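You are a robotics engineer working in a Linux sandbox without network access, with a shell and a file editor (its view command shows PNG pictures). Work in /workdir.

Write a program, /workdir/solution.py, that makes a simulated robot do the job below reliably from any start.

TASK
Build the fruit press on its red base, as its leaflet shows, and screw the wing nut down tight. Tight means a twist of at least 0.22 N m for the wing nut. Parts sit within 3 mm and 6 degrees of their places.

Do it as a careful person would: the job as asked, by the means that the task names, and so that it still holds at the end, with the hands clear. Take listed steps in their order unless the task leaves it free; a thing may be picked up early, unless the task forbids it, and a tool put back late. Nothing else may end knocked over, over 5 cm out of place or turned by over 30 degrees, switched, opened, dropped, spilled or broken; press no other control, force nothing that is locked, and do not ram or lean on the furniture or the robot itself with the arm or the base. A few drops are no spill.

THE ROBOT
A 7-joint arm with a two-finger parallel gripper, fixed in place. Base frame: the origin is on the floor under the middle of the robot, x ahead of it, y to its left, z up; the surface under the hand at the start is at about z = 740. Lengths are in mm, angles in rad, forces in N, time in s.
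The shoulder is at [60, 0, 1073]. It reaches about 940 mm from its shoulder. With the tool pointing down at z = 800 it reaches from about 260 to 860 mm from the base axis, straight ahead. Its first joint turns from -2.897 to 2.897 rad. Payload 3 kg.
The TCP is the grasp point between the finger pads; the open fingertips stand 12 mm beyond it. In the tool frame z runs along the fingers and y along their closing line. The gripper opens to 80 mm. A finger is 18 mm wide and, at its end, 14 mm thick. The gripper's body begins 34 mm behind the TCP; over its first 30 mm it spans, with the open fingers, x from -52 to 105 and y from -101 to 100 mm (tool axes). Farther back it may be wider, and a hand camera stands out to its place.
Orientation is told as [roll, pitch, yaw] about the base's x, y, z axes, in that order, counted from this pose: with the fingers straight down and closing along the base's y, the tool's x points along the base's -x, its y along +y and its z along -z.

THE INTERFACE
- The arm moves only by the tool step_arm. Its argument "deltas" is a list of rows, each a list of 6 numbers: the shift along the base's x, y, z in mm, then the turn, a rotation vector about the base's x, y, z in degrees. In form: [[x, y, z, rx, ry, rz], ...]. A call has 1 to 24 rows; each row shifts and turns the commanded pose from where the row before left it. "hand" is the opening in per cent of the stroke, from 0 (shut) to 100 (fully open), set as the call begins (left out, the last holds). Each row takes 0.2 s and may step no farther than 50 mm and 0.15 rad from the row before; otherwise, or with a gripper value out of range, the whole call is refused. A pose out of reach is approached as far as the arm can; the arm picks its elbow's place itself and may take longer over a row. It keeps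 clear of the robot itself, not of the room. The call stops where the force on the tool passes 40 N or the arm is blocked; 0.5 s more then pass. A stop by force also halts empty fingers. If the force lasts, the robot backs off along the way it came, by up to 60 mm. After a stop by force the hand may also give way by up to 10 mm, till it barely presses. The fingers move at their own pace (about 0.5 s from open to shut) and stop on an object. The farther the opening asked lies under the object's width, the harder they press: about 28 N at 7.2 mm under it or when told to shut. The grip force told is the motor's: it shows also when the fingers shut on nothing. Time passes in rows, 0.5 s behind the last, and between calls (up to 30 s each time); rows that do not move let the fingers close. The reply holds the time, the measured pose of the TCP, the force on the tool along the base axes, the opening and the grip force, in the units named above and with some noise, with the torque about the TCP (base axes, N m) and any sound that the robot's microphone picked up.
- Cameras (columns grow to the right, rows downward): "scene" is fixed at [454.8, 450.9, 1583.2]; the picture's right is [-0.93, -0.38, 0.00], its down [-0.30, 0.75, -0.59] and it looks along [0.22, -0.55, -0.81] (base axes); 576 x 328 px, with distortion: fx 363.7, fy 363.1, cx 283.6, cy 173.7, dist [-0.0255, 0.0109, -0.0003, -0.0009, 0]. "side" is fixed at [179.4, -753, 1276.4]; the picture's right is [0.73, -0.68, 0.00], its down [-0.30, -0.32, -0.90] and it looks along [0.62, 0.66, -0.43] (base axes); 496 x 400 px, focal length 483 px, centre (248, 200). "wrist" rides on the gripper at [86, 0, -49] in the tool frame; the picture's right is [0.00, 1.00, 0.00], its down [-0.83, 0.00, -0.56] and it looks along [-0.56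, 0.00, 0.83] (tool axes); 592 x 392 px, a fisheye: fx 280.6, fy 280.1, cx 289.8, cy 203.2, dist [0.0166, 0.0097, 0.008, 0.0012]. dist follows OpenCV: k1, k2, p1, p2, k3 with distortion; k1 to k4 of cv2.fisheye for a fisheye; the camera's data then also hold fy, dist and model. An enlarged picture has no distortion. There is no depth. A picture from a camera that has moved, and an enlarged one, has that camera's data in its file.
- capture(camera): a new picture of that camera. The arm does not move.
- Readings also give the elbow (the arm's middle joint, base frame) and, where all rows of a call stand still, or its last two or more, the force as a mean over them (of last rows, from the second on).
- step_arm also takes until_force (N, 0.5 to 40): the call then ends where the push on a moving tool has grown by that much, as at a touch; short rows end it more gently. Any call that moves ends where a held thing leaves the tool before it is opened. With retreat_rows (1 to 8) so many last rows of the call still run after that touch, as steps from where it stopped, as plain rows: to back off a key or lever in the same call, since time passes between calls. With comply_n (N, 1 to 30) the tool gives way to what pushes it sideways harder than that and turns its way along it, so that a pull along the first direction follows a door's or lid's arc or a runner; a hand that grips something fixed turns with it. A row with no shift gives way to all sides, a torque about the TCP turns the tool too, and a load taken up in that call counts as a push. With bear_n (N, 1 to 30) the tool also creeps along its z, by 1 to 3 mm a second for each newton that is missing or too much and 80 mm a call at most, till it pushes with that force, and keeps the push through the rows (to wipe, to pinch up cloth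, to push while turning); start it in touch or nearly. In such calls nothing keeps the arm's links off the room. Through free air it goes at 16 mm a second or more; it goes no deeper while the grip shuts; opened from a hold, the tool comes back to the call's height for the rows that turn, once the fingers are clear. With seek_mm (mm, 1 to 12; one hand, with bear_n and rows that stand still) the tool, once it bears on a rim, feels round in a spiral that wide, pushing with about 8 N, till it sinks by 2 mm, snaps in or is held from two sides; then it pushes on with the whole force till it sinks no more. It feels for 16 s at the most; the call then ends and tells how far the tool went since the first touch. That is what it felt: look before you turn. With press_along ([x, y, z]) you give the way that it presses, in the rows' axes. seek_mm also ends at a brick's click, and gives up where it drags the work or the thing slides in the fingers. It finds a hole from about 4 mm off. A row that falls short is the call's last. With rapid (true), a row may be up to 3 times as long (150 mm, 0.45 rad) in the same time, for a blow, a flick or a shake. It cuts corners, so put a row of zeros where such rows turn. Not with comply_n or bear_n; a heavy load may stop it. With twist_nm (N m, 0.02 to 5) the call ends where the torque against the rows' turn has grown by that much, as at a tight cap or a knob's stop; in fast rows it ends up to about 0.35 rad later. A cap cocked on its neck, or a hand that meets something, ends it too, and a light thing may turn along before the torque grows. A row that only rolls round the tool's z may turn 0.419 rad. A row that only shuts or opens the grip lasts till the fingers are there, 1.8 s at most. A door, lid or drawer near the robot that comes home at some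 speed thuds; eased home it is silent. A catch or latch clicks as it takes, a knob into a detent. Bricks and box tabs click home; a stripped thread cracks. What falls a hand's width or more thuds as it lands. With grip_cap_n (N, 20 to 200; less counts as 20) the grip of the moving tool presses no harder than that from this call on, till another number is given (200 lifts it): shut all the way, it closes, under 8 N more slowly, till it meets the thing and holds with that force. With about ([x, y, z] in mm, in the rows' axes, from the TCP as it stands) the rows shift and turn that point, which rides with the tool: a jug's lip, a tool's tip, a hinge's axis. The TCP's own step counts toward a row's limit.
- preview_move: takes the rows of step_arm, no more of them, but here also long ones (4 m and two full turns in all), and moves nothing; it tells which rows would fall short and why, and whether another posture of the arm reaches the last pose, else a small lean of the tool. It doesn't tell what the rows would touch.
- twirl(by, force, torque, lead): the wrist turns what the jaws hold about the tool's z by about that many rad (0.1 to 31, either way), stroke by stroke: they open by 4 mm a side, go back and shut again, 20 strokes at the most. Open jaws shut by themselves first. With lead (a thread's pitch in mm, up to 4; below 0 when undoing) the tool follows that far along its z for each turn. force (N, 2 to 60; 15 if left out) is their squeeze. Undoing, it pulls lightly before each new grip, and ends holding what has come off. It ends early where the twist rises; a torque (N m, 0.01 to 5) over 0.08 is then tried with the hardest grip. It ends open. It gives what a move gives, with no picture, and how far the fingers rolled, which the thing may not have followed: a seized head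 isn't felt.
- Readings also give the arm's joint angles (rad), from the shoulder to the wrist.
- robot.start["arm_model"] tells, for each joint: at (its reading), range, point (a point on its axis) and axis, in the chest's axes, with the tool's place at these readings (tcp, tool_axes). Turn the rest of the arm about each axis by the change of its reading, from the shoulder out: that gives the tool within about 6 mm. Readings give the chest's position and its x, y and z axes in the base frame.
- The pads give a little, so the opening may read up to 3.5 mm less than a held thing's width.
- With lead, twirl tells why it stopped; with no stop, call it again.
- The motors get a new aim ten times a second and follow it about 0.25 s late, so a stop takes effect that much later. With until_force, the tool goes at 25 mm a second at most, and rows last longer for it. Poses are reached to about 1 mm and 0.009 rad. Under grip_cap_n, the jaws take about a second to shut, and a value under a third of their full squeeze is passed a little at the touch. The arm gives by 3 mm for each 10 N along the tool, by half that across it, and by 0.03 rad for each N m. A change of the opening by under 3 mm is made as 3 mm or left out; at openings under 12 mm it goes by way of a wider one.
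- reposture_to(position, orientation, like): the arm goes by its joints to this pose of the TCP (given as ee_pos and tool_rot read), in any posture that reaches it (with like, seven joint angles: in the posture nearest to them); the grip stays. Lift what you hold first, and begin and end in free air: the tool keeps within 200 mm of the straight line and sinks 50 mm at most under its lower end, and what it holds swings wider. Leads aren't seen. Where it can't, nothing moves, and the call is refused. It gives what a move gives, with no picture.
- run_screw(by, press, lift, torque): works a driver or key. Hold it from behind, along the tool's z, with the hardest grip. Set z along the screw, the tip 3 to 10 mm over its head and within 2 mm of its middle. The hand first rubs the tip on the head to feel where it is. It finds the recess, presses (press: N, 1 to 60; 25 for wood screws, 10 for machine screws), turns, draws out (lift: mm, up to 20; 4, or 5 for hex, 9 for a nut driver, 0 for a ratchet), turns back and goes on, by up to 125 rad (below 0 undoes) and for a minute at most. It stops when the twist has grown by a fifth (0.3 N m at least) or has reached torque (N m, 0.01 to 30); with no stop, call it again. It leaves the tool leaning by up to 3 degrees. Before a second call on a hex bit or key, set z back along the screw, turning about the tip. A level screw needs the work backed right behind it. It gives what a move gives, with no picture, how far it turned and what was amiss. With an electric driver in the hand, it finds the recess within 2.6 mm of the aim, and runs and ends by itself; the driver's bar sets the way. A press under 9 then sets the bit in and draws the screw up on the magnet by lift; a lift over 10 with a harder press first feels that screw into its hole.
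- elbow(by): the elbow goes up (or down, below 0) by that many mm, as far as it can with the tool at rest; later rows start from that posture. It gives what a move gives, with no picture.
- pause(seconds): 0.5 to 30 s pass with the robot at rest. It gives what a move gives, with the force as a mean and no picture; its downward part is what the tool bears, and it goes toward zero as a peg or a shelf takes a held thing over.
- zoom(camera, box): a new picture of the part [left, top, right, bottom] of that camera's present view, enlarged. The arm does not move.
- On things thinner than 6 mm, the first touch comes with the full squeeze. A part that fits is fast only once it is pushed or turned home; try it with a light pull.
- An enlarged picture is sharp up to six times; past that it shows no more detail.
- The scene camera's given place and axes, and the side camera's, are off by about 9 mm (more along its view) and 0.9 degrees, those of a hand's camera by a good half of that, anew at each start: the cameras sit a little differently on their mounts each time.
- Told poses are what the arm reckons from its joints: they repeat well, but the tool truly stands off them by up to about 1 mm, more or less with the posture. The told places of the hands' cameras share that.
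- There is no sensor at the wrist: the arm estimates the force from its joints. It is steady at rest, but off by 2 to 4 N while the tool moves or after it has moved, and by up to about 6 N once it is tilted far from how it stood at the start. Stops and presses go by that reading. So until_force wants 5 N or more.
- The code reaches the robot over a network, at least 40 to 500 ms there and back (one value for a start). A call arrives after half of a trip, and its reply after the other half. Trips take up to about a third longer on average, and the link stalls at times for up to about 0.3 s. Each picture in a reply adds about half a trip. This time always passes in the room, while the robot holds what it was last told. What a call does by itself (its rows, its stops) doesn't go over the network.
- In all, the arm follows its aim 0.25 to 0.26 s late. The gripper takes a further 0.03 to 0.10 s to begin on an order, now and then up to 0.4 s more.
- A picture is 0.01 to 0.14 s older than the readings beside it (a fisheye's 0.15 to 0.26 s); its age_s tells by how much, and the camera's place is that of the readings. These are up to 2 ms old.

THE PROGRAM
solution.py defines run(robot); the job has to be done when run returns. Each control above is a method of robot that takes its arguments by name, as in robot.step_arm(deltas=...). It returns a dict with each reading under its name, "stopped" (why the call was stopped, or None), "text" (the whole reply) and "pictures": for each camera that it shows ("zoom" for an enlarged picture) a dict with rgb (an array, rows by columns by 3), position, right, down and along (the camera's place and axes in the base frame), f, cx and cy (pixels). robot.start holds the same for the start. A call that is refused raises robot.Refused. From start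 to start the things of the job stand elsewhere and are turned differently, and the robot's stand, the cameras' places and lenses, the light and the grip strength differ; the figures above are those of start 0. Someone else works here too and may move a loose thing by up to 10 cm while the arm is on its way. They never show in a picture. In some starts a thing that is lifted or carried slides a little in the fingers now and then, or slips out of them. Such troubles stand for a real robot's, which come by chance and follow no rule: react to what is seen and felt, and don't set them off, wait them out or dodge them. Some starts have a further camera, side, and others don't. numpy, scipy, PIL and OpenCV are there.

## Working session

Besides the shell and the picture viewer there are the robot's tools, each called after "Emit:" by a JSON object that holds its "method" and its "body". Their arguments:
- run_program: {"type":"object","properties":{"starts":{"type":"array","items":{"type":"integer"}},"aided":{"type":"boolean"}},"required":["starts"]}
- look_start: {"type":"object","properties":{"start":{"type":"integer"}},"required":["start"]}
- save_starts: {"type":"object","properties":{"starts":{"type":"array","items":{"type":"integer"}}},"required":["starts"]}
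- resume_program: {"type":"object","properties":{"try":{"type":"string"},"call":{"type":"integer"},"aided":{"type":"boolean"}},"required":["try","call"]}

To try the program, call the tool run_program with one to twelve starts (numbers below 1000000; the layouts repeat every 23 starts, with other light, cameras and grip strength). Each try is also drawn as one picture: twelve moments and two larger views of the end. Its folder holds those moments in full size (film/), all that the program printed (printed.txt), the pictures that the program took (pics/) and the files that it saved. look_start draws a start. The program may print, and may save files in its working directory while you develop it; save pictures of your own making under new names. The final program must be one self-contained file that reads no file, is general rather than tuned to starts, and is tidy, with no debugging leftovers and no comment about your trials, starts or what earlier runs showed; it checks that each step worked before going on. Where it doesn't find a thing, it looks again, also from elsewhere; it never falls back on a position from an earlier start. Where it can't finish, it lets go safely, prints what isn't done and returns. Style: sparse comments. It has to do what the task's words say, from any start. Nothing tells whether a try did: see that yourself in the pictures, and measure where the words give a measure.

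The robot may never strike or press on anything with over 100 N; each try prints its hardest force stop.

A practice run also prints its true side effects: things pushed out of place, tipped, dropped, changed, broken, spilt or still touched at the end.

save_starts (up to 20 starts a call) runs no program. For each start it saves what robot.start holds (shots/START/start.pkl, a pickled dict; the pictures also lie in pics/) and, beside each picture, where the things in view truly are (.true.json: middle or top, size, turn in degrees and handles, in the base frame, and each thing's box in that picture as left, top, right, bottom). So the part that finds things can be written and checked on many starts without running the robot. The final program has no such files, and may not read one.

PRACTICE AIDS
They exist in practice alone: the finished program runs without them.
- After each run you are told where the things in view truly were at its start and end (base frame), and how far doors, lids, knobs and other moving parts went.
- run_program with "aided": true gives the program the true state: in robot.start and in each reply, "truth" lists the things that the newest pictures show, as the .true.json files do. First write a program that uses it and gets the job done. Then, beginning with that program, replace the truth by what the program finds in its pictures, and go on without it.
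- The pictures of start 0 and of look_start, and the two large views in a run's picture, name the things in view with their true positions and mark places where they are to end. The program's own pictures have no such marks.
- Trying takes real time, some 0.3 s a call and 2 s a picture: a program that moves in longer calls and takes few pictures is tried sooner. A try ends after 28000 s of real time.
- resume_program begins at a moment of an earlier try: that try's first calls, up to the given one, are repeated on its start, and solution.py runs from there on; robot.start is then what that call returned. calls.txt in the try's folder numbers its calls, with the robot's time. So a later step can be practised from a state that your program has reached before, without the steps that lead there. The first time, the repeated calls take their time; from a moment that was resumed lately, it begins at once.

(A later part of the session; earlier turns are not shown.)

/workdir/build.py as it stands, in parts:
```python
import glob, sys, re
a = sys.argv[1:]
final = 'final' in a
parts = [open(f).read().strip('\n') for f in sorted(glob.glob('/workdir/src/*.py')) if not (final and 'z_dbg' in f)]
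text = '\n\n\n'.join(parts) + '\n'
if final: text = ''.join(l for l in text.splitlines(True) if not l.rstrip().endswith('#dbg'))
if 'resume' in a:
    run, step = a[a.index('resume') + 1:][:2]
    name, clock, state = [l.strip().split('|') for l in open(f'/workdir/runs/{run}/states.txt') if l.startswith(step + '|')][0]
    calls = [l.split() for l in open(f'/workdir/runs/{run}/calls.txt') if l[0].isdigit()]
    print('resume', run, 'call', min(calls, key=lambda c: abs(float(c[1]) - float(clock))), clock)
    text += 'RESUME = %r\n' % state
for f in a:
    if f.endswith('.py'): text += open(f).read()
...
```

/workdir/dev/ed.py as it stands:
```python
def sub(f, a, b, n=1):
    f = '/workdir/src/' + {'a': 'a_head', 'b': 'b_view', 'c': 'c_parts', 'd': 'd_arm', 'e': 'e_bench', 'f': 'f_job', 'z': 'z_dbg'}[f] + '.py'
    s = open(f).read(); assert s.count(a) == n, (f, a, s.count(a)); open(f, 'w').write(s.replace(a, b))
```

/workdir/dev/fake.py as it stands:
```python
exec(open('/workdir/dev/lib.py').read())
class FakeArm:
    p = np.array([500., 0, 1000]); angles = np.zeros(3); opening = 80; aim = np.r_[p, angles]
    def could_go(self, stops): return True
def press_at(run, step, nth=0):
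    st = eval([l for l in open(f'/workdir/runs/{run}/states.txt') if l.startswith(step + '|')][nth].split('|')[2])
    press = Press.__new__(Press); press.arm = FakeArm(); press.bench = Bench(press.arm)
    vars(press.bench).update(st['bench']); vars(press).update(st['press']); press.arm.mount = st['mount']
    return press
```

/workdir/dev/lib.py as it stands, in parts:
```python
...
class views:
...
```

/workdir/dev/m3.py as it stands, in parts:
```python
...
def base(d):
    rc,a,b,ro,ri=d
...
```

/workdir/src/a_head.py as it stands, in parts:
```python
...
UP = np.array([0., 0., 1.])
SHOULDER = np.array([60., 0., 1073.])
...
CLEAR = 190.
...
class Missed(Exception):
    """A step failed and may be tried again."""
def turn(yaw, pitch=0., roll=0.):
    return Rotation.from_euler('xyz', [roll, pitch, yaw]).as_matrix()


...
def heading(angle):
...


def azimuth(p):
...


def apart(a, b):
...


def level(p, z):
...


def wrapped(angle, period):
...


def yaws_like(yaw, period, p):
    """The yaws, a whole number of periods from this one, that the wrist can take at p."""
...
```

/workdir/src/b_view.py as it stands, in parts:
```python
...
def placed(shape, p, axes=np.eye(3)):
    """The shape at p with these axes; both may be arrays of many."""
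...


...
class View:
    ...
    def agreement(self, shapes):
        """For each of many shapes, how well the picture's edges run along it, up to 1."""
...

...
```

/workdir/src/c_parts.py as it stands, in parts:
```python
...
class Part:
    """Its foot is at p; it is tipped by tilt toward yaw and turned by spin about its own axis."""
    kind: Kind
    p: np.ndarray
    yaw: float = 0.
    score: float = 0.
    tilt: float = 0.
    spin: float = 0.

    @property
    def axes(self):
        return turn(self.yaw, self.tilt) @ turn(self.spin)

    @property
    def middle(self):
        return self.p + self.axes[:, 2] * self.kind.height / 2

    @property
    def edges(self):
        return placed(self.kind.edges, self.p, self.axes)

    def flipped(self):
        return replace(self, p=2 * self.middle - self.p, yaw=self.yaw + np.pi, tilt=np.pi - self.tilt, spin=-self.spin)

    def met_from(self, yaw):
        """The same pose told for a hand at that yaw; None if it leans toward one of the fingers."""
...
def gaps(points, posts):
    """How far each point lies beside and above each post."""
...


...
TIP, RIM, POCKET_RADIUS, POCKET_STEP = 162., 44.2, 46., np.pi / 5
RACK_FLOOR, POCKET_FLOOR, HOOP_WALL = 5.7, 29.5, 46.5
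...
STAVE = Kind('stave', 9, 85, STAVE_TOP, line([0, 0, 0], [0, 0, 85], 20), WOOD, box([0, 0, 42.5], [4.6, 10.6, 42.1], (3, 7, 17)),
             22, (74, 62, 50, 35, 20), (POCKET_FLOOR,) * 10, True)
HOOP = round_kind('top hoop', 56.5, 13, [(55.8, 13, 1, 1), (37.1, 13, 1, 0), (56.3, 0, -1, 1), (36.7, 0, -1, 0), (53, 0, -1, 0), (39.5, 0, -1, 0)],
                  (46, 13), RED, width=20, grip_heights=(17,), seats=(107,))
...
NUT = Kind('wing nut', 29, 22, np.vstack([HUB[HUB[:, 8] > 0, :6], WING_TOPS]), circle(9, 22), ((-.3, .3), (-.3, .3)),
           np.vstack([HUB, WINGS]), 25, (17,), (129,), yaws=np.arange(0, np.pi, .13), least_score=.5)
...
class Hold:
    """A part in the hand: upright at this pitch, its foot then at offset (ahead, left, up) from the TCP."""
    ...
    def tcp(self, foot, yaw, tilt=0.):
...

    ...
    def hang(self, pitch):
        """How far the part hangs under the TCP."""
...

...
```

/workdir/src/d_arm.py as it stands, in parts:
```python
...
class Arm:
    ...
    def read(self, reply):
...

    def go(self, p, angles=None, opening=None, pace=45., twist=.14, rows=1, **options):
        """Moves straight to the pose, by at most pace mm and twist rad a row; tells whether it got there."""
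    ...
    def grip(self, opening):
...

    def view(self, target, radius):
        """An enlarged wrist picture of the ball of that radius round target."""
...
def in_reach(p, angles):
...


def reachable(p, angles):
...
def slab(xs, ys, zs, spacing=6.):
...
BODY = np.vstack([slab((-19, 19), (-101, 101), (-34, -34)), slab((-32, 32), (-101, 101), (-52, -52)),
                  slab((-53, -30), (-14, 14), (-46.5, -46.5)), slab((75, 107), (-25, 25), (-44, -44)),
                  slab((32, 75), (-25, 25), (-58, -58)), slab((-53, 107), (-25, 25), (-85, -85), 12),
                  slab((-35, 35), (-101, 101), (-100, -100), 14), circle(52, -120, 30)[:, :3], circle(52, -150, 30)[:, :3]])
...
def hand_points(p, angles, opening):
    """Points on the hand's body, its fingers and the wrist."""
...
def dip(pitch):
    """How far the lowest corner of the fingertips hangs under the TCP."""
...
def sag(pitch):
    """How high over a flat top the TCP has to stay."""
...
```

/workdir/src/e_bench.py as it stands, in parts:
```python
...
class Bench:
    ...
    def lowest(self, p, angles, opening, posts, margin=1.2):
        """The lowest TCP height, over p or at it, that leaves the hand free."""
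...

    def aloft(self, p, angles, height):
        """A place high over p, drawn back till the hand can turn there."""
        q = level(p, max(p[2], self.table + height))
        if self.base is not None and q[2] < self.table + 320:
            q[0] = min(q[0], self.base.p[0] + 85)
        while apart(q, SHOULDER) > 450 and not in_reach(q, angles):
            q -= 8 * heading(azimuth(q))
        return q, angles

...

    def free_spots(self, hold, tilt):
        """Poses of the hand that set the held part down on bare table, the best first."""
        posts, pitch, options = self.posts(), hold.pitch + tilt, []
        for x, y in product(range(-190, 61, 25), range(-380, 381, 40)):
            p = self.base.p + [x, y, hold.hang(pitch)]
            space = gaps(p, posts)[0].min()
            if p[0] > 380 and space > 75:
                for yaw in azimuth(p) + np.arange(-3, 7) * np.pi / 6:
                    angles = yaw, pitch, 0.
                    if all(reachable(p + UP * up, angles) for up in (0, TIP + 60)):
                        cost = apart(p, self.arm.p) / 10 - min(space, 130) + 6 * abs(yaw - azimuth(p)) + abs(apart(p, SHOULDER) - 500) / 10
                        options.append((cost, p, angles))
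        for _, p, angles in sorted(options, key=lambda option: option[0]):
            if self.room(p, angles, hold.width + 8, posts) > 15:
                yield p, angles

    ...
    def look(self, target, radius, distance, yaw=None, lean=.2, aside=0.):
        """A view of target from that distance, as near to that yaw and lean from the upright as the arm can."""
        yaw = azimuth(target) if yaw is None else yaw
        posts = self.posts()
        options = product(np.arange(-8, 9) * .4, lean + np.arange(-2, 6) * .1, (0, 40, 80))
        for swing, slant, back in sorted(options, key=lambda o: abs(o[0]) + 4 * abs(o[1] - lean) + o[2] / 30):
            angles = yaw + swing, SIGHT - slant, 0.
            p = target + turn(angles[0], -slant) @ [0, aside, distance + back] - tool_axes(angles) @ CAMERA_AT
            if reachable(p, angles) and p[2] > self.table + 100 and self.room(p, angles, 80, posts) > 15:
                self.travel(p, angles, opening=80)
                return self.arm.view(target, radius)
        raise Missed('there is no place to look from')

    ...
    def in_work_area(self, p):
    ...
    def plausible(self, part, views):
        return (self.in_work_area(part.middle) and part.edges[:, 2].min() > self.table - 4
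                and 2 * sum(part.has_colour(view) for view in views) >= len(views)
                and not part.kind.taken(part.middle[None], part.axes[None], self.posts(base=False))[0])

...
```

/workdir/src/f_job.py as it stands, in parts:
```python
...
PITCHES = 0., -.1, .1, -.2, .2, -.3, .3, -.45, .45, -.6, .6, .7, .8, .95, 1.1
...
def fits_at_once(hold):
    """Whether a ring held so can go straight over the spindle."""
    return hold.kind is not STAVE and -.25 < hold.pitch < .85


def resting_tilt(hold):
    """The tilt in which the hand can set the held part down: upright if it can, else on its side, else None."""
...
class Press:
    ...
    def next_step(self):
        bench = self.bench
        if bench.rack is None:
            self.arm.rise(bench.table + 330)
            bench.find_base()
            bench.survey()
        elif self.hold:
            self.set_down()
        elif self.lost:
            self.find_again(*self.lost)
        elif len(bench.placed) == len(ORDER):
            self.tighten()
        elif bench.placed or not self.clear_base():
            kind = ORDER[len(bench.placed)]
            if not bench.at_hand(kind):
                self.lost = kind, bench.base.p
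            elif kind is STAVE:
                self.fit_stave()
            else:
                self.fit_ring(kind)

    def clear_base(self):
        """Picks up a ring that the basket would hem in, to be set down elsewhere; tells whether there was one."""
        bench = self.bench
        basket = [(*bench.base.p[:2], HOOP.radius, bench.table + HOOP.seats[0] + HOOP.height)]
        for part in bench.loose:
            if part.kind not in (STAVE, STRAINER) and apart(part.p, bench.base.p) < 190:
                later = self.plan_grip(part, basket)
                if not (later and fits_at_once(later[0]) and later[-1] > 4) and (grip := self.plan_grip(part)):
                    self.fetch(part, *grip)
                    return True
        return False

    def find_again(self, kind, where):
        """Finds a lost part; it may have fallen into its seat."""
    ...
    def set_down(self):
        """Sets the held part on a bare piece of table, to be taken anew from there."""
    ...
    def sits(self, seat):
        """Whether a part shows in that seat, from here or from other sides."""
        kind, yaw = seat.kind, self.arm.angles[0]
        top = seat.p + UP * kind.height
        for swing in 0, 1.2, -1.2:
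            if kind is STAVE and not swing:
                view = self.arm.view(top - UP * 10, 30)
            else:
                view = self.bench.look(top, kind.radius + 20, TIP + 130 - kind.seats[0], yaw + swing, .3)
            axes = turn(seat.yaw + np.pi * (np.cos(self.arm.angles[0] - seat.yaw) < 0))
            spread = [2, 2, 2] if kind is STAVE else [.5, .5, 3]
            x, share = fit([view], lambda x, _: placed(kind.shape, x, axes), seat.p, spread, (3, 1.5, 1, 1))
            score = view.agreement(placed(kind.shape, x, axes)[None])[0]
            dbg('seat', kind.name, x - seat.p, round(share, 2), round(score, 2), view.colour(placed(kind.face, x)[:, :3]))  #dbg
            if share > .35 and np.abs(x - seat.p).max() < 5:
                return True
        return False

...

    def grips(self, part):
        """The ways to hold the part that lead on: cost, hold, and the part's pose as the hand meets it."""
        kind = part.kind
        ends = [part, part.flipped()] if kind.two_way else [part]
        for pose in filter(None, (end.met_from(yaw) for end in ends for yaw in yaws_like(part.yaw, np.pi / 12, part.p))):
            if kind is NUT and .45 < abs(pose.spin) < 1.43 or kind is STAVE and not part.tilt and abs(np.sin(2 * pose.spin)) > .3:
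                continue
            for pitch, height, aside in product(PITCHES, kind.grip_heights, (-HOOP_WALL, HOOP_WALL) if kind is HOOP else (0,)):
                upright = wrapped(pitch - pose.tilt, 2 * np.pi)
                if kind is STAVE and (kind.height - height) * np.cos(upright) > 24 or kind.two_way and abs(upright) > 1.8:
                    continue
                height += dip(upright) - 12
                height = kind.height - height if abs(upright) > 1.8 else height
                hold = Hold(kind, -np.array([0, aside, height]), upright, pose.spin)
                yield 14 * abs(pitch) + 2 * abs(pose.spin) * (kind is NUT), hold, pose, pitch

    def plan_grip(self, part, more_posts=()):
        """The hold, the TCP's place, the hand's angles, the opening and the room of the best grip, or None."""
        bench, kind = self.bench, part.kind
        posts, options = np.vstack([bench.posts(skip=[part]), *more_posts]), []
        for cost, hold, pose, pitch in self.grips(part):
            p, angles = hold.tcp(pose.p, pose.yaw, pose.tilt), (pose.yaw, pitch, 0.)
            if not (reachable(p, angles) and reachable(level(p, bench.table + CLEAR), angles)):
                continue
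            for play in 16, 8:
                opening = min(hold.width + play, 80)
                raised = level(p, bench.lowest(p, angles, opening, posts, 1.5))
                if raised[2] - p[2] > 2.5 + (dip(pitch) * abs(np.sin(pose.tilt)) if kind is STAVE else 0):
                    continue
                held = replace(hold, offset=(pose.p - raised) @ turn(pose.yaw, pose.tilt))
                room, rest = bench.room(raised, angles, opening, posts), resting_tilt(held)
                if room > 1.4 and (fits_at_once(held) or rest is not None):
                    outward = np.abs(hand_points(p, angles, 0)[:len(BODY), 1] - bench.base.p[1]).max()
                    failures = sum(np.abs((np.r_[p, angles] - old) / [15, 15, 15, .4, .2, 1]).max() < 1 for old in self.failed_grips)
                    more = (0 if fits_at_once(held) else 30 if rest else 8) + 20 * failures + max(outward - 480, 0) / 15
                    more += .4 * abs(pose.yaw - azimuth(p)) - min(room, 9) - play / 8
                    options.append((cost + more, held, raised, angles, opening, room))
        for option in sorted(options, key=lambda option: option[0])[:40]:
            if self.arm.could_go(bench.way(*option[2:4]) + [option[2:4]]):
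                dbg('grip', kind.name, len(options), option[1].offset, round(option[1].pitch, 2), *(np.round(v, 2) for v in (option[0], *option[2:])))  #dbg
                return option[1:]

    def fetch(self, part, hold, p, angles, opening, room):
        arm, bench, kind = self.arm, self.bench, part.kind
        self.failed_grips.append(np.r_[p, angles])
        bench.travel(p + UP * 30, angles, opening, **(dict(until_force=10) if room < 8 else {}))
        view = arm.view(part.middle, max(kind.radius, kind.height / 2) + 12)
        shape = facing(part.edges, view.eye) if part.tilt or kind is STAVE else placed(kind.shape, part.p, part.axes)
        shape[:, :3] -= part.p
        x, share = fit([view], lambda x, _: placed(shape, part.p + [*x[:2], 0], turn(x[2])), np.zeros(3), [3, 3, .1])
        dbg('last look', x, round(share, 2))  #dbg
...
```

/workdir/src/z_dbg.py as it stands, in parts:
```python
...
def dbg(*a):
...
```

```bash
cd /workdir; cat > dev/t_seat3.py <<'E'
exec(open('/workdir/dev/fake.py').read())
import re
steps = np.array(list(product(np.arange(-2.4, 2.5, .4), np.arange(-2.4, 2.5, .4), [0])))
R = []
for run in [f[5:] for f in glob.glob('runs/02[78]_start*')]:
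    V = views('runs/' + run); b = press_at(run, 'pressing plate').bench
    L = [int(l[1:].split()[0]) for l in open(f'runs/{run}/log.txt') if 'seat stave' in l]
    for i, seat in zip(L, b.placed[1:]):
        v = V[i]
        axes = turn(seat.yaw + np.pi * (np.cos(v.d['angles'][0] - seat.yaw) < 0))
        R.append([v.agreement(placed(STAVE.shape, seat.p + steps + d, axes)).max() for d in (0, UP * 14, UP * -8, heading(seat.yaw) * 10, heading(seat.yaw) * -10, heading(seat.yaw + 1.57) * 10)])
print(len(R), np.min(R, 0), np.median(R, 0), np.max(R, 0))
E
python3 dev/t_seat3.py
```

```text
100 [0.71 0.21 0.41 0.36 0.27 0.19] [0.85 0.46 0.54 0.46 0.39 0.35] [0.95 0.58 0.65 0.69 0.56 0.46]
```

```bash
cd /workdir; python3 - <<'E'
exec(open('/workdir/dev/ed.py').read())
s = open('src/f_job.py').read()
a = s.index("            spread = [2, 2, 2] if kind is STAVE"); b = s.index("        return False\n\n    def check")
s = s[:a] + """            score = view.agreement(placed(kind.shape, seat.p + slab((-2, 2), (-2, 2), (0, 0), .4), axes)).max()
            dbg('seat', kind.name, round(score, 2))  #dbg
            if score > (.6 if kind is STAVE else .42):
                return True
""" + s[b:]
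a = s.index("    def grips(self, part):"); b = s.index("    def fetch(self")
s = s[:a] + '''    def grips(self, part):
        """The ways to hold the part: cost, hold, the part's pose as the hand meets it, and the hand's pitch."""
        kind = part.kind
        ends = [part, part.flipped()] if kind.two_way else [part]
        spots = [(ahead, aside) for ahead in (0, -5, 5) for aside in ((-HOOP_WALL, HOOP_WALL) if kind is HOOP else (0,))]
        for pose in filter(None, (end.met_from(yaw) for end in ends for yaw in yaws_like(part.yaw, np.pi / 12, part.p))):
            if kind is NUT and .45 < abs(pose.spin) < 1.43 or kind is STAVE and not part.tilt and abs(np.sin(2 * pose.spin)) > .3:
                continue
            wings = [(-24, 0), (24, 0)] * int(kind is NUT and abs(pose.spin) < .1)
            for pitch, height, spot in product(PITCHES, kind.grip_heights, spots + wings):
                upright = wrapped(pitch - pose.tilt, 2 * np.pi)
                if kind is STAVE and (spot[0] or (kind.height - height) * np.cos(upright) > 24) or kind.two_way and abs(upright) > 1.8:
                    continue
                height += dip(upright) - 12
                height = kind.height - height if abs(upright) > 1.8 else height
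                hold = Hold(kind, -np.array([*spot, height]), upright, pose.spin)
                tilt = resting_tilt(hold)
                if fits_at_once(hold) or tilt is not None:
                    detour = 0 if fits_at_once(hold) else 30 if tilt else 8
                    cost = 14 * abs(pitch) + 2 * abs(pose.spin) * (kind is NUT) + 1.5 * min(abs(spot[0]), 8) + detour
                    yield cost + .4 * abs(pose.yaw - azimuth(part.p)), hold, pose, pitch

    def plan_grip(self, part, more_posts=()):
        """The hold, the TCP's place, the hand's angles, the opening and the room of the best grip, or None."""
        bench, kind = self.bench, part.kind
        posts, best, least = np.vstack([bench.posts(skip=[part]), *more_posts]), None, np.inf
        for cost, hold, pose, pitch in sorted(self.grips(part), key=lambda grip: grip[0]):
            p, angles = hold.tcp(pose.p, pose.yaw, pose.tilt), (pose.yaw, pitch, 0.)
            if cost >= least or not (reachable(p, angles) and reachable(level(p, bench.table + CLEAR), angles)):
                continue
            outward = np.abs(hand_points(p, angles, 0)[:len(BODY), 1] - bench.base.p[1]).max()
            failures = sum(np.abs((np.r_[p, angles] - old) / [15, 15, 15, .4, .2, 1]).max() < 1 for old in self.failed_grips)
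            for play in 16, 8:
                opening = min(hold.width + play, 80)
                raised = level(p, bench.lowest(p, angles, opening, posts, 1.5))
                if raised[2] - p[2] > 2.5 + (dip(pitch) * abs(np.sin(pose.tilt)) if kind is STAVE else 0):
                    continue
                room = bench.room(raised, angles, opening, posts)
                total = cost + 20 * failures + max(outward - 480, 0) / 15 + max(9 - room, 0) + (16 - play) / 8
                if room > 1.4 and total < least and self.arm.could_go(bench.way(raised, angles) + [(raised, angles)]):
                    held = replace(hold, offset=(pose.p - raised) @ turn(pose.yaw, pose.tilt))
                    best, least = (held, raised, angles, opening, room), total
        if best: dbg('grip', kind.name, round(least, 1), best[0].offset, round(best[0].pitch, 2), *(np.round(v, 2) for v in best[1:]))  #dbg
        return best

''' + s[b:]
open('src/f_job.py', 'w').write(s)
sub('f', "return hold.kind is not STAVE and -.25 < hold.pitch < .85", "return hold.kind is not STAVE and -.25 < hold.pitch < .85 and not hold.by_wing")
sub('c', """    @property
    def width(self):
""", """    @property
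    def by_wing(self):
        return self.kind is NUT and abs(self.offset[0]) > 15

    @property
    def width(self):
        if self.by_wing:
            return 8.7
""")

s = open('src/e_bench.py').read()
a = s.index("    def aloft(self"); b = s.index("    def free_spots(self")
s = s[:a] + '''    def aloft(self, p, height, turns):
        """A place high over p, drawn back till the hand can take all these angles there."""
        q = level(p, max(p[2], self.table + height))
        if self.base is not None and q[2] < self.table + 320:
            q[0] = min(q[0], self.base.p[0] + 85)
        while apart(q, SHOULDER) > 450 and not all(in_reach(q, angles) for angles in turns):
            q -= 8 * heading(azimuth(q))
        return q

    def way(self, p, angles, hold=None):
        """The stops of a way over the top of everything, from the hand to a place above p."""
        ends = [(self.arm.p, self.arm.angles), (p, np.array(angles, float))]
        mild = [np.array([a[0], np.clip(a[1], -.45, .45), 0]) for _, a in ends]
        pitches = [pitch for (_, a), b in zip(ends, mild) for pitch in np.linspace(a[1], b[1], 3)]
        height = TIP + 20 + max(max(sag(pitch), hold.hang(pitch) if hold else 0, 22) for pitch in pitches)
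        leave, come = ([(level(q, max(q[2], self.table + TIP + 15 + sag(a[1]))), a), (self.aloft(q, height, [a]), a),
                        (self.aloft(q, height, [a, *np.linspace(*mild, 12)]), b)] for (q, a), b in zip(ends, mild))
        return leave + come[::-1]

    def route(self, p, angles, opening, hold):
        """The stops on the way to the pose; none if the hand is empty and the straight way is free."""
        arm, posts = self.arm, self.posts()
        n = int(max(np.linalg.norm(p - arm.p) / 20, np.abs(angles - arm.angles).max() / .15)) + 2
        straight = zip(np.linspace(arm.p, p, n), np.linspace(arm.angles, angles, n))
        width = max(arm.opening, opening or 0)
        if hold or not all(reachable(*pose) and self.room(*pose, width, posts) > 12 for pose in straight):
            return self.way(p, angles, hold)
        return []

    def travel(self, p, angles, opening=None, hold=None, **last_leg):
        arm = self.arm
        for stop in self.route(p, angles, opening, hold):
            if np.abs((np.r_[stop] - arm.aim) / [3, 3, 3, .03, .03, .03]).max() > 1:
                if not arm.go(*stop, opening=opening) and (arm.reply['stopped'] or np.linalg.norm(arm.p - stop[0]) > 10):
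                    raise Missed('the hand was held up on its way')
        if not arm.go(p, angles, opening=opening, **last_leg):
            raise Missed('the hand did not get where it was sent')

    def unwind(self):
        """Brings the elbow back over the shoulder when it has wandered round to one side."""
        if abs(self.arm.reply['joint angles'][0] - azimuth(self.arm.p)) > 1.5:
            dbg('unwind', self.arm.reply['joint angles'])  #dbg
            self.travel(np.array([480, 0, self.table + 400]), (0, 0, 0))
            self.arm.reposture()

''' + s[b:]
open('src/e_bench.py', 'w').write(s)
sub('d', '''    def could_go(self''', '''    def reposture(self):
        self.read(self.robot.reposture_to(position=self.p.tolist(), orientation=[0, 0, 0], like=[0, -.2, 0, 2.1, 0, 1.25, 0]))
        self.aim = np.r_[self.p, self.angles]
        dbg('repostured', self.aim, self.reply['joint angles'])  #dbg

    def could_go(self''')
sub('e', """        yaw = azimuth(target) if yaw is None else yaw
        posts = self.posts()
""", """        yaw = azimuth(target) if yaw is None else yaw
        posts = self.posts()
        self.unwind()
""")
sub('e', """            if reachable(p, angles) and p[2] > self.table + 100 and self.room(p, angles, 80, posts) > 15:
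""", """            if (reachable(p, angles) and p[2] > self.table + 100 and self.room(p, angles, 80, posts) > 15
                    and self.arm.could_go(self.route(p, angles, 80, None) + [(p, angles)])):
""")
sub('e', "lean + np.arange(-2, 6) * .1, (0, 40, 80))", "lean + np.arange(-2, 7) * .1, (0, 40, 80, -40, -80))")
sub('e', "+ o[2] / 30):", "+ abs(o[2]) / 30):")
sub('e', """        return (self.in_work_area(part.middle) and part.edges[:, 2].min() > self.table - 4
""", """        points = part.edges[:, :3]
        resting = np.maximum(*gaps(points, self.posts())).min() < 6 or points[:, 2].min() < self.table + 6
        return (self.in_work_area(part.middle) and points[:, 2].min() > self.table - 4 and resting
""")
sub('f', """        elif self.hold:
            self.set_down()
        elif self.lost:""", """        elif self.hold:
            self.set_down()
        elif self.lost:""")
sub('f', """        bench = self.bench
        if bench.rack is None:
            self.arm.rise""", """        bench = self.bench
        if not self.hold:
            bench.unwind()
        if bench.rack is None:
            self.arm.rise""")
E
cat > dev/t.py <<'E'
exec(open('/workdir/dev/fake.py').read())
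for run in '028_start11', '028_start9', '028_start0':
  for step in 'strainer', 'pressing plate':
    press = press_at(run, step); b = press.bench
    for part in b.loose:
        if part.kind is not STAVE:
            t = time.time(); g = press.plan_grip(part); print('   ', step, part.kind.name, round(time.time() - t, 2), g is not None)
E
python3 dev/t.py | grep -v "True" ; python3 dev/t.py | grep True | awk '{print $(NF-1)}' | sort -n | tail -3
```

```text
grip top hoop 0.0 [ -0.   46.5 -17. ] 0.0 [521.2  309.42 756.97] [0.8 0.  0. ] 36 20.0
grip pressing plate 0.1 [  0.   0. -26.] 0.0 [ 643.92 -325.72  765.97] [-0.53  0.    0.  ] 46 20.0
grip strainer 0.0 [  0.   0. -18.] 0.0 [399.72 168.88 757.97] [0.38 0.   0.  ] 38 20.0
grip pressing block 0.0 [  0.   0. -19.] 0.0 [456.76 -37.16 758.97] [-0.  0.  0.] 64 20.0
grip pressing block 0.0 [  0.   0. -19.] 0.0 [ 515.62 -137.01  758.97] [-0.27  0.    0.  ] 64 20.0
grip thrust collar 0.0 [  0.   0. -14.] 0.0 [ 706.85 -125.99  753.97] [-0.26  0.    0.  ] 46 20.0
grip wing nut 17.5 [  5.   0. -17.] 0.0 [498.38  60.86 756.97] [-0.77  0.    0.  ] 72.5 2.55
grip top hoop 0.0 [ -0.   46.5 -17. ] 0.0 [521.2  309.42 756.97] [0.8 0.  0. ] 36 20.0
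grip pressing plate 0.1 [  0.   0. -26.] 0.0 [ 643.92 -325.72  765.97] [-0.53  0.    0.  ] 46 20.0
grip pressing block 0.0 [  0.   0. -19.] 0.0 [456.76 -37.16 758.97] [-0.  0.  0.] 64 20.0
grip pressing block 0.0 [  0.   0. -19.] 0.0 [ 515.62 -137.01  758.97] [-0.27  0.    0.  ] 64 20.0
grip thrust collar 0.0 [  0.   0. -14.] 0.0 [ 706.85 -125.99  753.97] [-0.26  0.    0.  ] 46 20.0
grip wing nut 17.5 [  5.   0. -17.] 0.0 [498.38  60.86 756.97] [-0.77  0.    0.  ] 72.5 2.55
grip top hoop 0.0 [ -0.   46.5 -17. ] 0.0 [550.22 168.91 757.41] [0.52 0.   0.  ] 36 20.0
grip pressing plate 0.0 [  0.   0. -26.] 0.0 [ 706.34 -174.89  766.41] [-0.25  0.    0.  ] 46 15.8
grip strainer 0.0 [  0.   0. -18.] 0.0 [499.31 -77.59 758.41] [-0.15  0.    0.  ] 38 20.0
grip pressing block 0.0 [  0.   0. -19.] 0.0 [ 395.43 -142.73  759.41] [-0.52  0.    0.  ] 64 20.0
grip pressing block 0.0 [  0.   0. -19.] 0.0 [ 687.41 -398.09  759.41] [-0.51  0.    0.  ] 64 20.0
grip thrust collar 1.5 [  0.     0.   -14.84] 0.1 [766.72 -34.2  755.24] [-0.26  0.1   0.  ] 46 9.19
grip wing nut 2.7 [  0.     0.   -17.84] -0.1 [533.45  22.26 758.24] [-1.45 -0.1   0.  ] 41 8.83
grip top hoop 0.0 [ -0.   46.5 -17. ] 0.0 [550.22 168.91 757.41] [0.52 0.   0.  ] 36 20.0
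grip pressing plate 0.1 [  0.   0. -26.] 0.0 [ 706.34 -174.89  766.41] [-0.51  0.    0.  ] 46 10.7
grip pressing block 0.0 [  0.   0. -19.] 0.0 [ 395.43 -142.73  759.41] [-0.52  0.    0.  ] 64 20.0
grip pressing block 0.0 [  0.   0. -19.] 0.0 [ 687.41 -398.09  759.41] [-0.51  0.    0.  ] 64 20.0
grip wing nut 2.7 [  0.     0.   -17.84] -0.1 [533.45  22.26 758.24] [-1.45 -0.1   0.  ] 41 8.83
grip thrust collar 0.0 [  0.   0. -14.] 0.0 [ 496.1  -269.1   754.41] [-0.55  0.    0.  ] 46 20.0
grip top hoop 0.0 [  0.   46.5 -17. ] 0.0 [624.59 -49.15 756.56] [0.06 0.   0.  ] 36 15.68
grip pressing plate 4.0 [  0.     0.   -27.55] 0.2 [ 856.44 -177.    767.11] [2.89 0.2  0.  ] 46 9.18
grip strainer 0.2 [  0.   0. -18.] 0.0 [ 649.86 -192.86  757.56] [0.13 0.   0.  ] 38 12.04
grip pressing block 0.0 [  0.   0. -19.] 0.0 [ 656.17 -311.72  758.56] [-0.52  0.    0.  ] 64 20.0
grip pressing block 0.0 [  0.   0. -19.] 0.0 [ 688.74 -455.53  758.56] [-0.52  0.    0.  ] 64 20.0
grip thrust collar 9.5 [  0.     0.   -16.99] 0.6 [ 795.57 -442.8   756.54] [2.1 0.6 0. ] 46 10.32
grip wing nut 0.1 [  0.   0. -17.] 0.0 [661.29 236.85 756.56] [0.63 0.   0.  ] 41 20.0
grip top hoop 0.0 [  0.   46.5 -17. ] 0.0 [624.59 -49.15 756.56] [0.06 0.   0.  ] 36 15.68
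grip pressing block 0.0 [  0.   0. -19.] 0.0 [ 656.17 -311.72  758.56] [-0.52  0.    0.  ] 64 20.0
grip pressing block 0.0 [  0.   0. -19.] 0.0 [ 688.74 -455.53  758.56] [-0.52  0.    0.  ] 64 20.0
grip thrust collar 9.5 [  0.     0.   -16.99] 0.6 [ 795.57 -442.8   756.54] [2.1 0.6 0. ] 46 10.32
grip wing nut 0.1 [  0.   0. -17.] 0.0 [661.29 236.85 756.56] [0.63 0.   0.  ] 41 20.0
grip pressing plate 1.4 [  0.     0.   -26.84] -0.1 [ 795.32 -319.82  766.4 ] [-0.41 -0.1   0.  ] 46 20.0
0.17
0.17
0.25
```

```bash
cd /workdir; python3 - <<'E'
exec(open('/workdir/dev/ed.py').read())
sub('f', """            wings = [(-24, 0), (24, 0)] * int(kind is NUT and abs(pose.spin) < .1)
            for pitch, height, spot in product(PITCHES, kind.grip_heights, spots + wings):
""", """            if kind is STAVE or kind is NUT:
                spots = [(ahead, 0) for ahead in ((0, -5, 5, -24, 24) if kind is NUT and abs(pose.spin) < .1 else (0,))]
            for pitch, height, spot in product(PITCHES, kind.grip_heights, spots):
""")
sub('f', "if kind is STAVE and (spot[0] or (kind.height - height) * np.cos(upright) > 24) or", "if kind is STAVE and (kind.height - height) * np.cos(upright) > 24 or")
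E
python3 dev/t.py | grep "grip wing"; python3 build.py
```

```text
grip wing nut 21.7 [ 24.    -0.   -17.84] -0.1 [485.36  40.08 757.81] [ 0.81 -0.1   0.  ] 24.7 9.46
grip wing nut 21.7 [ 24.    -0.   -17.84] -0.1 [485.36  40.08 757.81] [ 0.81 -0.1   0.  ] 24.7 9.46
grip wing nut 2.7 [  0.     0.   -17.84] -0.1 [533.45  22.26 758.24] [-1.45 -0.1   0.  ] 41 8.83
grip wing nut 2.7 [  0.     0.   -17.84] -0.1 [533.45  22.26 758.24] [-1.45 -0.1   0.  ] 41 8.83
grip wing nut 0.1 [  0.   0. -17.] 0.0 [661.29 236.85 756.56] [0.63 0.   0.  ] 41 20.0
grip wing nut 0.1 [  0.   0. -17.] 0.0 [661.29 236.85 756.56] [0.63 0.   0.  ] 41 20.0
1500 lines
```

Emit:
{"method": "run_program", "body": {"starts": [11,2,0,4,5,6,7]}}

```text
start 11: the program ran to its end; ended at 945 s after 704 calls; force stops 0; side effects: none; picture: runs/029_start11/film.png
truly, at the start (base frame, mm): oak stave middle [693.0, 359.0, 788.0], turned -176.0 degrees; oak stave middle [696.0, 321.0, 788.0], turned -176.0 degrees; oak stave middle [698.0, 283.0, 788.0], turned -176.0 degrees; oak stave middle [701.0, 246.0, 788.0], turned -176.0 degrees; oak stave middle [703.0, 208.0, 788.0], turned -176.0 degrees; oak stave middle [739.0, 362.0, 788.0], turned -176.0 degrees; oak stave middle [741.0, 324.0, 788.0], turned -176.0 degrees; oak stave middle [744.0, 287.0, 788.0], turned -176.0 degrees; oak stave middle [747.0, 249.0, 788.0], turned -176.0 degrees; oak stave middle [749.0, 211.0, 788.0], turned -176.0 degrees; strainer plate middle [400.0, 168.0, 748.0], turned 131.0 degrees; pressing plate middle [644.0, -326.0, 753.0], turned -52.0 degrees; pressing block middle [456.0, -37.0, 752.0], turned 133.0 degrees; pressing block middle [515.0, -137.0, 752.0], turned 158.0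 degrees; thrust collar middle [706.0, -126.0, 744.0], turned -63.0 degrees; top hoop middle [488.0, 341.0, 746.0], turned -120.0 degrees
truly, at the end (base frame, mm): oak stave middle [624.0, 94.0, 812.0], turned -108.0 degrees; oak stave middle [624.0, 6.0, 812.0], turned -72.0 degrees; oak stave middle [573.0, 23.0, 813.0], turned -144.0 degrees; oak stave middle [573.0, 77.0, 812.0], turned 144.0 degrees; oak stave middle [656.0, 50.0, 812.0], turned 0.0 degrees; oak stave middle [647.0, 77.0, 812.0], turned -144.0 degrees; oak stave middle [647.0, 23.0, 812.0], turned -36.0 degrees; oak stave middle [596.0, 6.0, 812.0], turned -108.0 degrees; oak stave middle [564.0, 50.0, 812.0], turned 179.0 degrees; oak stave middle [596.0, 94.0, 812.0], turned 108.0 degrees; strainer plate middle [610.0, 50.0, 778.0], turned 113.0 degrees; pressing plate middle [610.0, 50.0, 799.0], turned -18.0 degrees; pressing block middle [610.0, 50.0, 824.0], turned 139.0 degrees; pressing block middle [609.0, 50.0, 848.0], turned 178.0 degrees; thrust collar middle [610.0, 50.0, 864.0], turned -43.0 degrees; top hoop middle [610.0, 50.0, 853.0], turned -159.0 degrees
The press is built and its wing nut is tight.

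start 2: the program ran to its end; ended at 807 s after 690 calls; force stops 0; side effects: none; picture: runs/029_start2/film.png
truly, at the start (base frame, mm): oak stave middle [769.0, 215.0, 788.0], turned 171.0 degrees; oak stave middle [764.0, 178.0, 788.0], turned 171.0 degrees; oak stave middle [758.0, 140.0, 788.0], turned 171.0 degrees; oak stave middle [752.0, 103.0, 788.0], turned 171.0 degrees; oak stave middle [746.0, 65.0, 788.0], turned 171.0 degrees; oak stave middle [815.0, 208.0, 788.0], turned 171.0 degrees; oak stave middle [809.0, 171.0, 788.0], turned 171.0 degrees; oak stave middle [803.0, 133.0, 788.0], turned 171.0 degrees; oak stave middle [798.0, 96.0, 788.0], turned 171.0 degrees; oak stave middle [792.0, 58.0, 788.0], turned 171.0 degrees; strainer plate middle [599.0, -480.0, 748.0], turned -137.0 degrees; pressing plate middle [814.0, -367.0, 753.0], turned 135.0 degrees; pressing block middle [669.0, -273.0, 752.0], turned 72.0 degrees; pressing block middle [634.0, -380.0, 752.0], turned -107.0 degrees; thrust collar middle [580.0, -130.0, 744.0], turned -160.0 degrees; top hoop middle [587.0, -10.0, 746.0], turned -174.0 degrees
truly, at the end (base frame, mm): oak stave middle [696.0, -56.0, 812.0], turned 108.0 degrees; oak stave middle [724.0, -144.0, 812.0], turned -72.0 degrees; oak stave middle [673.0, -72.0, 812.0], turned 144.0 degrees; oak stave middle [724.0, -56.0, 812.0], turned 72.0 degrees; oak stave middle [756.0, -100.0, 812.0], turned 0.0 degrees; oak stave middle [747.0, -73.0, 812.0], turned -144.0 degrees; oak stave middle [747.0, -127.0, 812.0], turned -36.0 degrees; oak stave middle [696.0, -143.0, 812.0], turned -108.0 degrees; oak stave middle [664.0, -100.0, 812.0], turned 179.0 degrees; oak stave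 middle [673.0, -127.0, 812.0], turned -144.0 degrees; strainer plate middle [710.0, -100.0, 778.0], turned -105.0 degrees; pressing plate middle [710.0, -100.0, 799.0], turned -25.0 degrees; pressing block middle [669.0, -273.0, 752.0], turned 72.0 degrees; pressing block middle [634.0, -380.0, 752.0], turned -107.0 degrees; thrust collar middle [580.0, -130.0, 744.0], turned -160.0 degrees; top hoop middle [710.0, -100.0, 853.0], turned 177.0 degrees
pressing block 1: it is not where it was seen; trying again
Stopped: the pressing block was not found. Not done: pressing block 1, pressing block 2, thrust collar, wing nut, tightening the wing nut

start 0: the program ran to its end; ended at 1219 s after 833 calls; force stops 0; side effects: none; picture: runs/029_start0/film.png
truly, at the start (base frame, mm): oak stave middle [815.0, 196.0, 788.0], turned 178.0 degrees; oak stave middle [813.0, 158.0, 788.0], turned 178.0 degrees; oak stave middle [812.0, 120.0, 788.0], turned 178.0 degrees; oak stave middle [810.0, 82.0, 788.0], turned 178.0 degrees; oak stave middle [809.0, 44.0, 788.0], turned 178.0 degrees; oak stave middle [861.0, 194.0, 788.0], turned 178.0 degrees; oak stave middle [859.0, 156.0, 788.0], turned 178.0 degrees; oak stave middle [858.0, 118.0, 788.0], turned 178.0 degrees; oak stave middle [856.0, 80.0, 788.0], turned 178.0 degrees; oak stave middle [855.0, 42.0, 788.0], turned 178.0 degrees; strainer plate middle [650.0, -193.0, 748.0], turned 86.0 degrees; pressing plate middle [857.0, -177.0, 753.0], turned 155.0 degrees; pressing block middle [656.0, -312.0, 752.0], turned 166.0 degrees; pressing block middle [689.0, -455.0, 752.0], turned -137.0 degrees; thrust collar middle [796.0, -443.0, 744.0], turned -31.0 degrees; top hoop middle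 [622.0, -3.0, 746.0], turned 141.0 degrees
truly, at the end (base frame, mm): oak stave middle [774.0, -143.0, 812.0], turned -72.0 degrees; oak stave middle [723.0, -127.0, 812.0], turned -144.0 degrees; oak stave middle [723.0, -73.0, 812.0], turned 144.0 degrees; oak stave middle [774.0, -56.0, 812.0], turned -108.0 degrees; oak stave middle [806.0, -100.0, 812.0], turned 0.0 degrees; oak stave middle [797.0, -73.0, 812.0], turned 36.0 degrees; oak stave middle [797.0, -127.0, 812.0], turned -36.0 degrees; oak stave middle [746.0, -143.0, 812.0], turned -108.0 degrees; oak stave middle [714.0, -100.0, 812.0], turned 179.0 degrees; oak stave middle [746.0, -56.0, 812.0], turned 109.0 degrees; strainer plate middle [760.0, -100.0, 778.0], turned 72.0 degrees; pressing plate middle [760.0, -99.0, 799.0], turned 102.0 degrees; pressing block middle [759.0, -99.0, 848.0], turned -173.0 degrees; pressing block middle [760.0, -101.0, 824.0], turned -115.0 degrees; thrust collar middle [760.0, -99.0, 864.0], turned 129.0 degrees; top hoop middle [760.0, -100.0, 853.0], turned 127.0 degrees
stave 2: it slipped out of the fingers; trying again
top hoop: it is not where it was seen; trying again
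The press is built and its wing nut is tight.

start 4: the program ran to its end; ended at 961 s after 711 calls; force stops 0; side effects: none; picture: runs/029_start4/film.png
truly, at the start (base frame, mm): oak stave middle [687.0, 435.0, 788.0], turned -177.0 degrees; oak stave middle [689.0, 397.0, 788.0], turned -177.0 degrees; oak stave middle [691.0, 359.0, 788.0], turned -177.0 degrees; oak stave middle [692.0, 321.0, 788.0], turned -177.0 degrees; oak stave middle [694.0, 283.0, 788.0], turned -177.0 degrees; oak stave middle [733.0, 437.0, 788.0], turned -177.0 degrees; oak stave middle [735.0, 399.0, 788.0], turned -177.0 degrees; oak stave middle [737.0, 361.0, 788.0], turned -177.0 degrees; oak stave middle [738.0, 323.0, 788.0], turned -177.0 degrees; oak stave middle [740.0, 285.0, 788.0], turned -177.0 degrees; strainer plate middle [429.0, 19.0, 748.0], turned 54.0 degrees; pressing plate middle [660.0, -179.0, 753.0], turned 98.0 degrees; pressing block middle [686.0, 1.0, 752.0], turned -123.0 degrees; pressing block middle [526.0, -153.0, 752.0], turned 58.0 degrees; thrust collar middle [527.0, 55.0, 744.0], turned 62.0 degrees; top hoop middle [446.0, 274.0, 746.0], turned -31.0 degrees
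truly, at the end (base frame, mm): oak stave middle [596.0, 194.0, 812.0], turned 108.0 degrees; oak stave middle [625.0, 194.0, 812.0], turned -108.0 degrees; oak stave middle [573.0, 123.0, 812.0], turned -144.0 degrees; oak stave middle [573.0, 177.0, 812.0], turned 144.0 degrees; oak stave middle [656.0, 150.0, 812.0], turned 0.0 degrees; oak stave middle [648.0, 178.0, 813.0], turned -144.0 degrees; oak stave middle [647.0, 123.0, 812.0], turned -36.0 degrees; oak stave middle [596.0, 107.0, 813.0], turned -108.0 degrees; oak stave middle [564.0, 150.0, 813.0], turned 180.0 degrees; oak stave middle [624.0, 106.0, 812.0], turned -72.0 degrees; strainer plate middle [610.0, 150.0, 778.0], turned 61.0 degrees; pressing plate middle [611.0, 149.0, 799.0], turned 124.0 degrees; pressing block middle [610.0, 150.0, 824.0], turned -93.0 degrees; pressing block middle [610.0, 150.0, 848.0], turned 88.0 degrees; thrust collar middle [610.0, 150.0, 864.0], turned 58.0 degrees; top hoop middle [611.0, 150.0, 854.0], turned -47.0 degrees
The press is built and its wing nut is tight.

start 5: the program ran to its end; ended at 809 s after 721 calls; force stops 0; side effects: none; picture: runs/029_start5/film.png
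truly, at the start (base frame, mm): oak stave middle [681.0, 442.0, 788.0], turned -171.0 degrees; oak stave middle [687.0, 404.0, 788.0], turned -171.0 degrees; oak stave middle [693.0, 367.0, 788.0], turned -171.0 degrees; oak stave middle [698.0, 329.0, 788.0], turned -171.0 degrees; oak stave middle [704.0, 292.0, 788.0], turned -171.0 degrees; oak stave middle [726.0, 449.0, 788.0], turned -171.0 degrees; oak stave middle [732.0, 411.0, 788.0], turned -171.0 degrees; oak stave middle [738.0, 374.0, 788.0], turned -171.0 degrees; oak stave middle [744.0, 336.0, 788.0], turned -171.0 degrees; oak stave middle [750.0, 299.0, 788.0], turned -171.0 degrees; strainer plate middle [482.0, -118.0, 748.0], turned -5.0 degrees; pressing plate middle [714.0, 149.0, 753.0], turned 101.0 degrees; pressing block middle [557.0, 98.0, 752.0], turned 91.0 degrees; pressing block middle [519.0, 314.0, 752.0], turned 156.0 degrees; thrust collar middle [484.0, 41.0, 744.0], turned 168.0 degrees; top hoop middle [456.0, 596.0, 746.0], turned 149.0 degrees
truly, at the end (base frame, mm): oak stave middle [656.0, 250.0, 812.0], turned 0.0 degrees; oak stave middle [573.0, 278.0, 812.0], turned 144.0 degrees; oak stave middle [573.0, 223.0, 812.0], turned -144.0 degrees; oak stave middle [624.0, 206.0, 812.0], turned -72.0 degrees; oak stave middle [624.0, 294.0, 812.0], turned 72.0 degrees; oak stave middle [647.0, 277.0, 812.0], turned -144.0 degrees; oak stave middle [647.0, 223.0, 813.0], turned -36.0 degrees; oak stave middle [596.0, 206.0, 812.0], turned -108.0 degrees; oak stave middle [564.0, 250.0, 812.0], turned 179.0 degrees; oak stave middle [596.0, 293.0, 813.0], turned 108.0 degrees; strainer plate middle [611.0, 250.0, 778.0], turned 27.0 degrees; pressing plate middle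 [611.0, 250.0, 799.0], turned 125.0 degrees; pressing block middle [610.0, 250.0, 824.0], turned 85.0 degrees; pressing block middle [610.0, 250.0, 848.0], turned -149.0 degrees; thrust collar middle [610.0, 250.0, 864.0], turned -170.0 degrees; top hoop middle [609.0, 250.0, 854.0], turned 115.0 degrees
The press is built and its wing nut is tight.

start 6: the program ran to its end; ended at 921 s after 748 calls; force stops 0; side effects: none; picture: runs/029_start6/film.png
truly, at the start (base frame, mm): oak stave middle [599.0, 305.0, 788.0], turned -150.0 degrees; oak stave middle [618.0, 272.0, 788.0], turned -150.0 degrees; oak stave middle [637.0, 239.0, 788.0], turned -150.0 degrees; oak stave middle [657.0, 206.0, 788.0], turned -150.0 degrees; oak stave middle [676.0, 173.0, 788.0], turned -150.0 degrees; oak stave middle [639.0, 328.0, 788.0], turned -150.0 degrees; oak stave middle [658.0, 295.0, 788.0], turned -150.0 degrees; oak stave middle [677.0, 262.0, 788.0], turned -150.0 degrees; oak stave middle [696.0, 229.0, 788.0], turned -150.0 degrees; oak stave middle [715.0, 197.0, 788.0], turned -150.0 degrees; strainer plate middle [428.0, 29.0, 748.0], turned -92.0 degrees; pressing plate middle [659.0, -129.0, 753.0], turned 47.0 degrees; pressing block middle [534.0, -35.0, 752.0], turned 42.0 degrees; pressing block middle [613.0, -241.0, 752.0], turned 140.0 degrees; thrust collar middle [747.0, -121.0, 744.0], turned 155.0 degrees; top hoop middle [443.0, 152.0, 746.0], turned 169.0 degrees
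truly, at the end (base frame, mm): oak stave middle [656.0, 50.0, 813.0], turned 0.0 degrees; oak stave middle [573.0, 77.0, 812.0], turned 144.0 degrees; oak stave middle [573.0, 23.0, 813.0], turned -144.0 degrees; oak stave middle [624.0, 6.0, 813.0], turned -72.0 degrees; oak stave middle [624.0, 94.0, 813.0], turned -108.0 degrees; oak stave middle [596.0, 94.0, 812.0], turned 108.0 degrees; oak stave middle [564.0, 50.0, 813.0], turned 179.0 degrees; oak stave middle [596.0, 6.0, 813.0], turned -108.0 degrees; oak stave middle [647.0, 23.0, 813.0], turned -36.0 degrees; oak stave middle [647.0, 77.0, 813.0], turned -144.0 degrees; strainer plate middle [610.0, 50.0, 778.0], turned -96.0 degrees; pressing plate middle [610.0, 49.0, 799.0], turned 64.0 degrees; pressing block middle [610.0, 50.0, 824.0], turned 2.0 degrees; pressing block middle [610.0, 50.0, 848.0], turned -180.0 degrees; thrust collar middle [610.0, 49.0, 864.0], turned 174.0 degrees; top hoop middle [611.0, 51.0, 854.0], turned 159.0 degrees
pressing block 2: it is not where it was seen; trying again
The press is built and its wing nut is tight.

start 7: the program ran to its end; ended at 1017 s after 713 calls; force stops 0; side effects: none; picture: runs/029_start7/film.png
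truly, at the start (base frame, mm): oak stave middle [729.0, 268.0, 788.0], turned -179.0 degrees; oak stave middle [730.0, 230.0, 788.0], turned -179.0 degrees; oak stave middle [731.0, 192.0, 788.0], turned -179.0 degrees; oak stave middle [731.0, 154.0, 788.0], turned -179.0 degrees; oak stave middle [732.0, 116.0, 788.0], turned -179.0 degrees; oak stave middle [775.0, 269.0, 788.0], turned -179.0 degrees; oak stave middle [776.0, 231.0, 788.0], turned -179.0 degrees; oak stave middle [777.0, 193.0, 788.0], turned -179.0 degrees; oak stave middle [777.0, 155.0, 788.0], turned -179.0 degrees; oak stave middle [778.0, 117.0, 788.0], turned -179.0 degrees; strainer plate middle [576.0, -303.0, 748.0], turned -55.0 degrees; pressing plate middle [707.0, -316.0, 753.0], turned 21.0 degrees; pressing block middle [633.0, -153.0, 752.0], turned 49.0 degrees; pressing block middle [752.0, -173.0, 752.0], turned 75.0 degrees; thrust collar middle [489.0, -173.0, 744.0], turned -112.0 degrees; top hoop middle [491.0, -18.0, 746.0], turned -156.0 degrees
truly, at the end (base frame, mm): oak stave middle [675.0, 44.0, 812.0], turned -108.0 degrees; oak stave middle [674.0, -44.0, 813.0], turned -72.0 degrees; oak stave middle [623.0, -27.0, 812.0], turned -144.0 degrees; oak stave middle [623.0, 27.0, 812.0], turned 144.0 degrees; oak stave middle [706.0, 0.0, 812.0], turned 0.0 degrees; oak stave middle [697.0, 27.0, 812.0], turned -144.0 degrees; oak stave middle [697.0, -27.0, 813.0], turned -36.0 degrees; oak stave middle [646.0, -44.0, 812.0], turned -108.0 degrees; oak stave middle [614.0, 0.0, 812.0], turned -180.0 degrees; oak stave middle [646.0, 43.0, 813.0], turned 108.0 degrees; strainer plate middle [660.0, 0.0, 778.0], turned -19.0 degrees; pressing plate middle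 [661.0, 0.0, 799.0], turned 52.0 degrees; pressing block middle [660.0, 0.0, 824.0], turned 108.0 degrees; pressing block middle [660.0, 0.0, 848.0], turned 89.0 degrees; thrust collar middle [660.0, 0.0, 864.0], turned -97.0 degrees; top hoop middle [661.0, -1.0, 854.0], turned -157.0 degrees
The press is built and its wing nut is tight.
```

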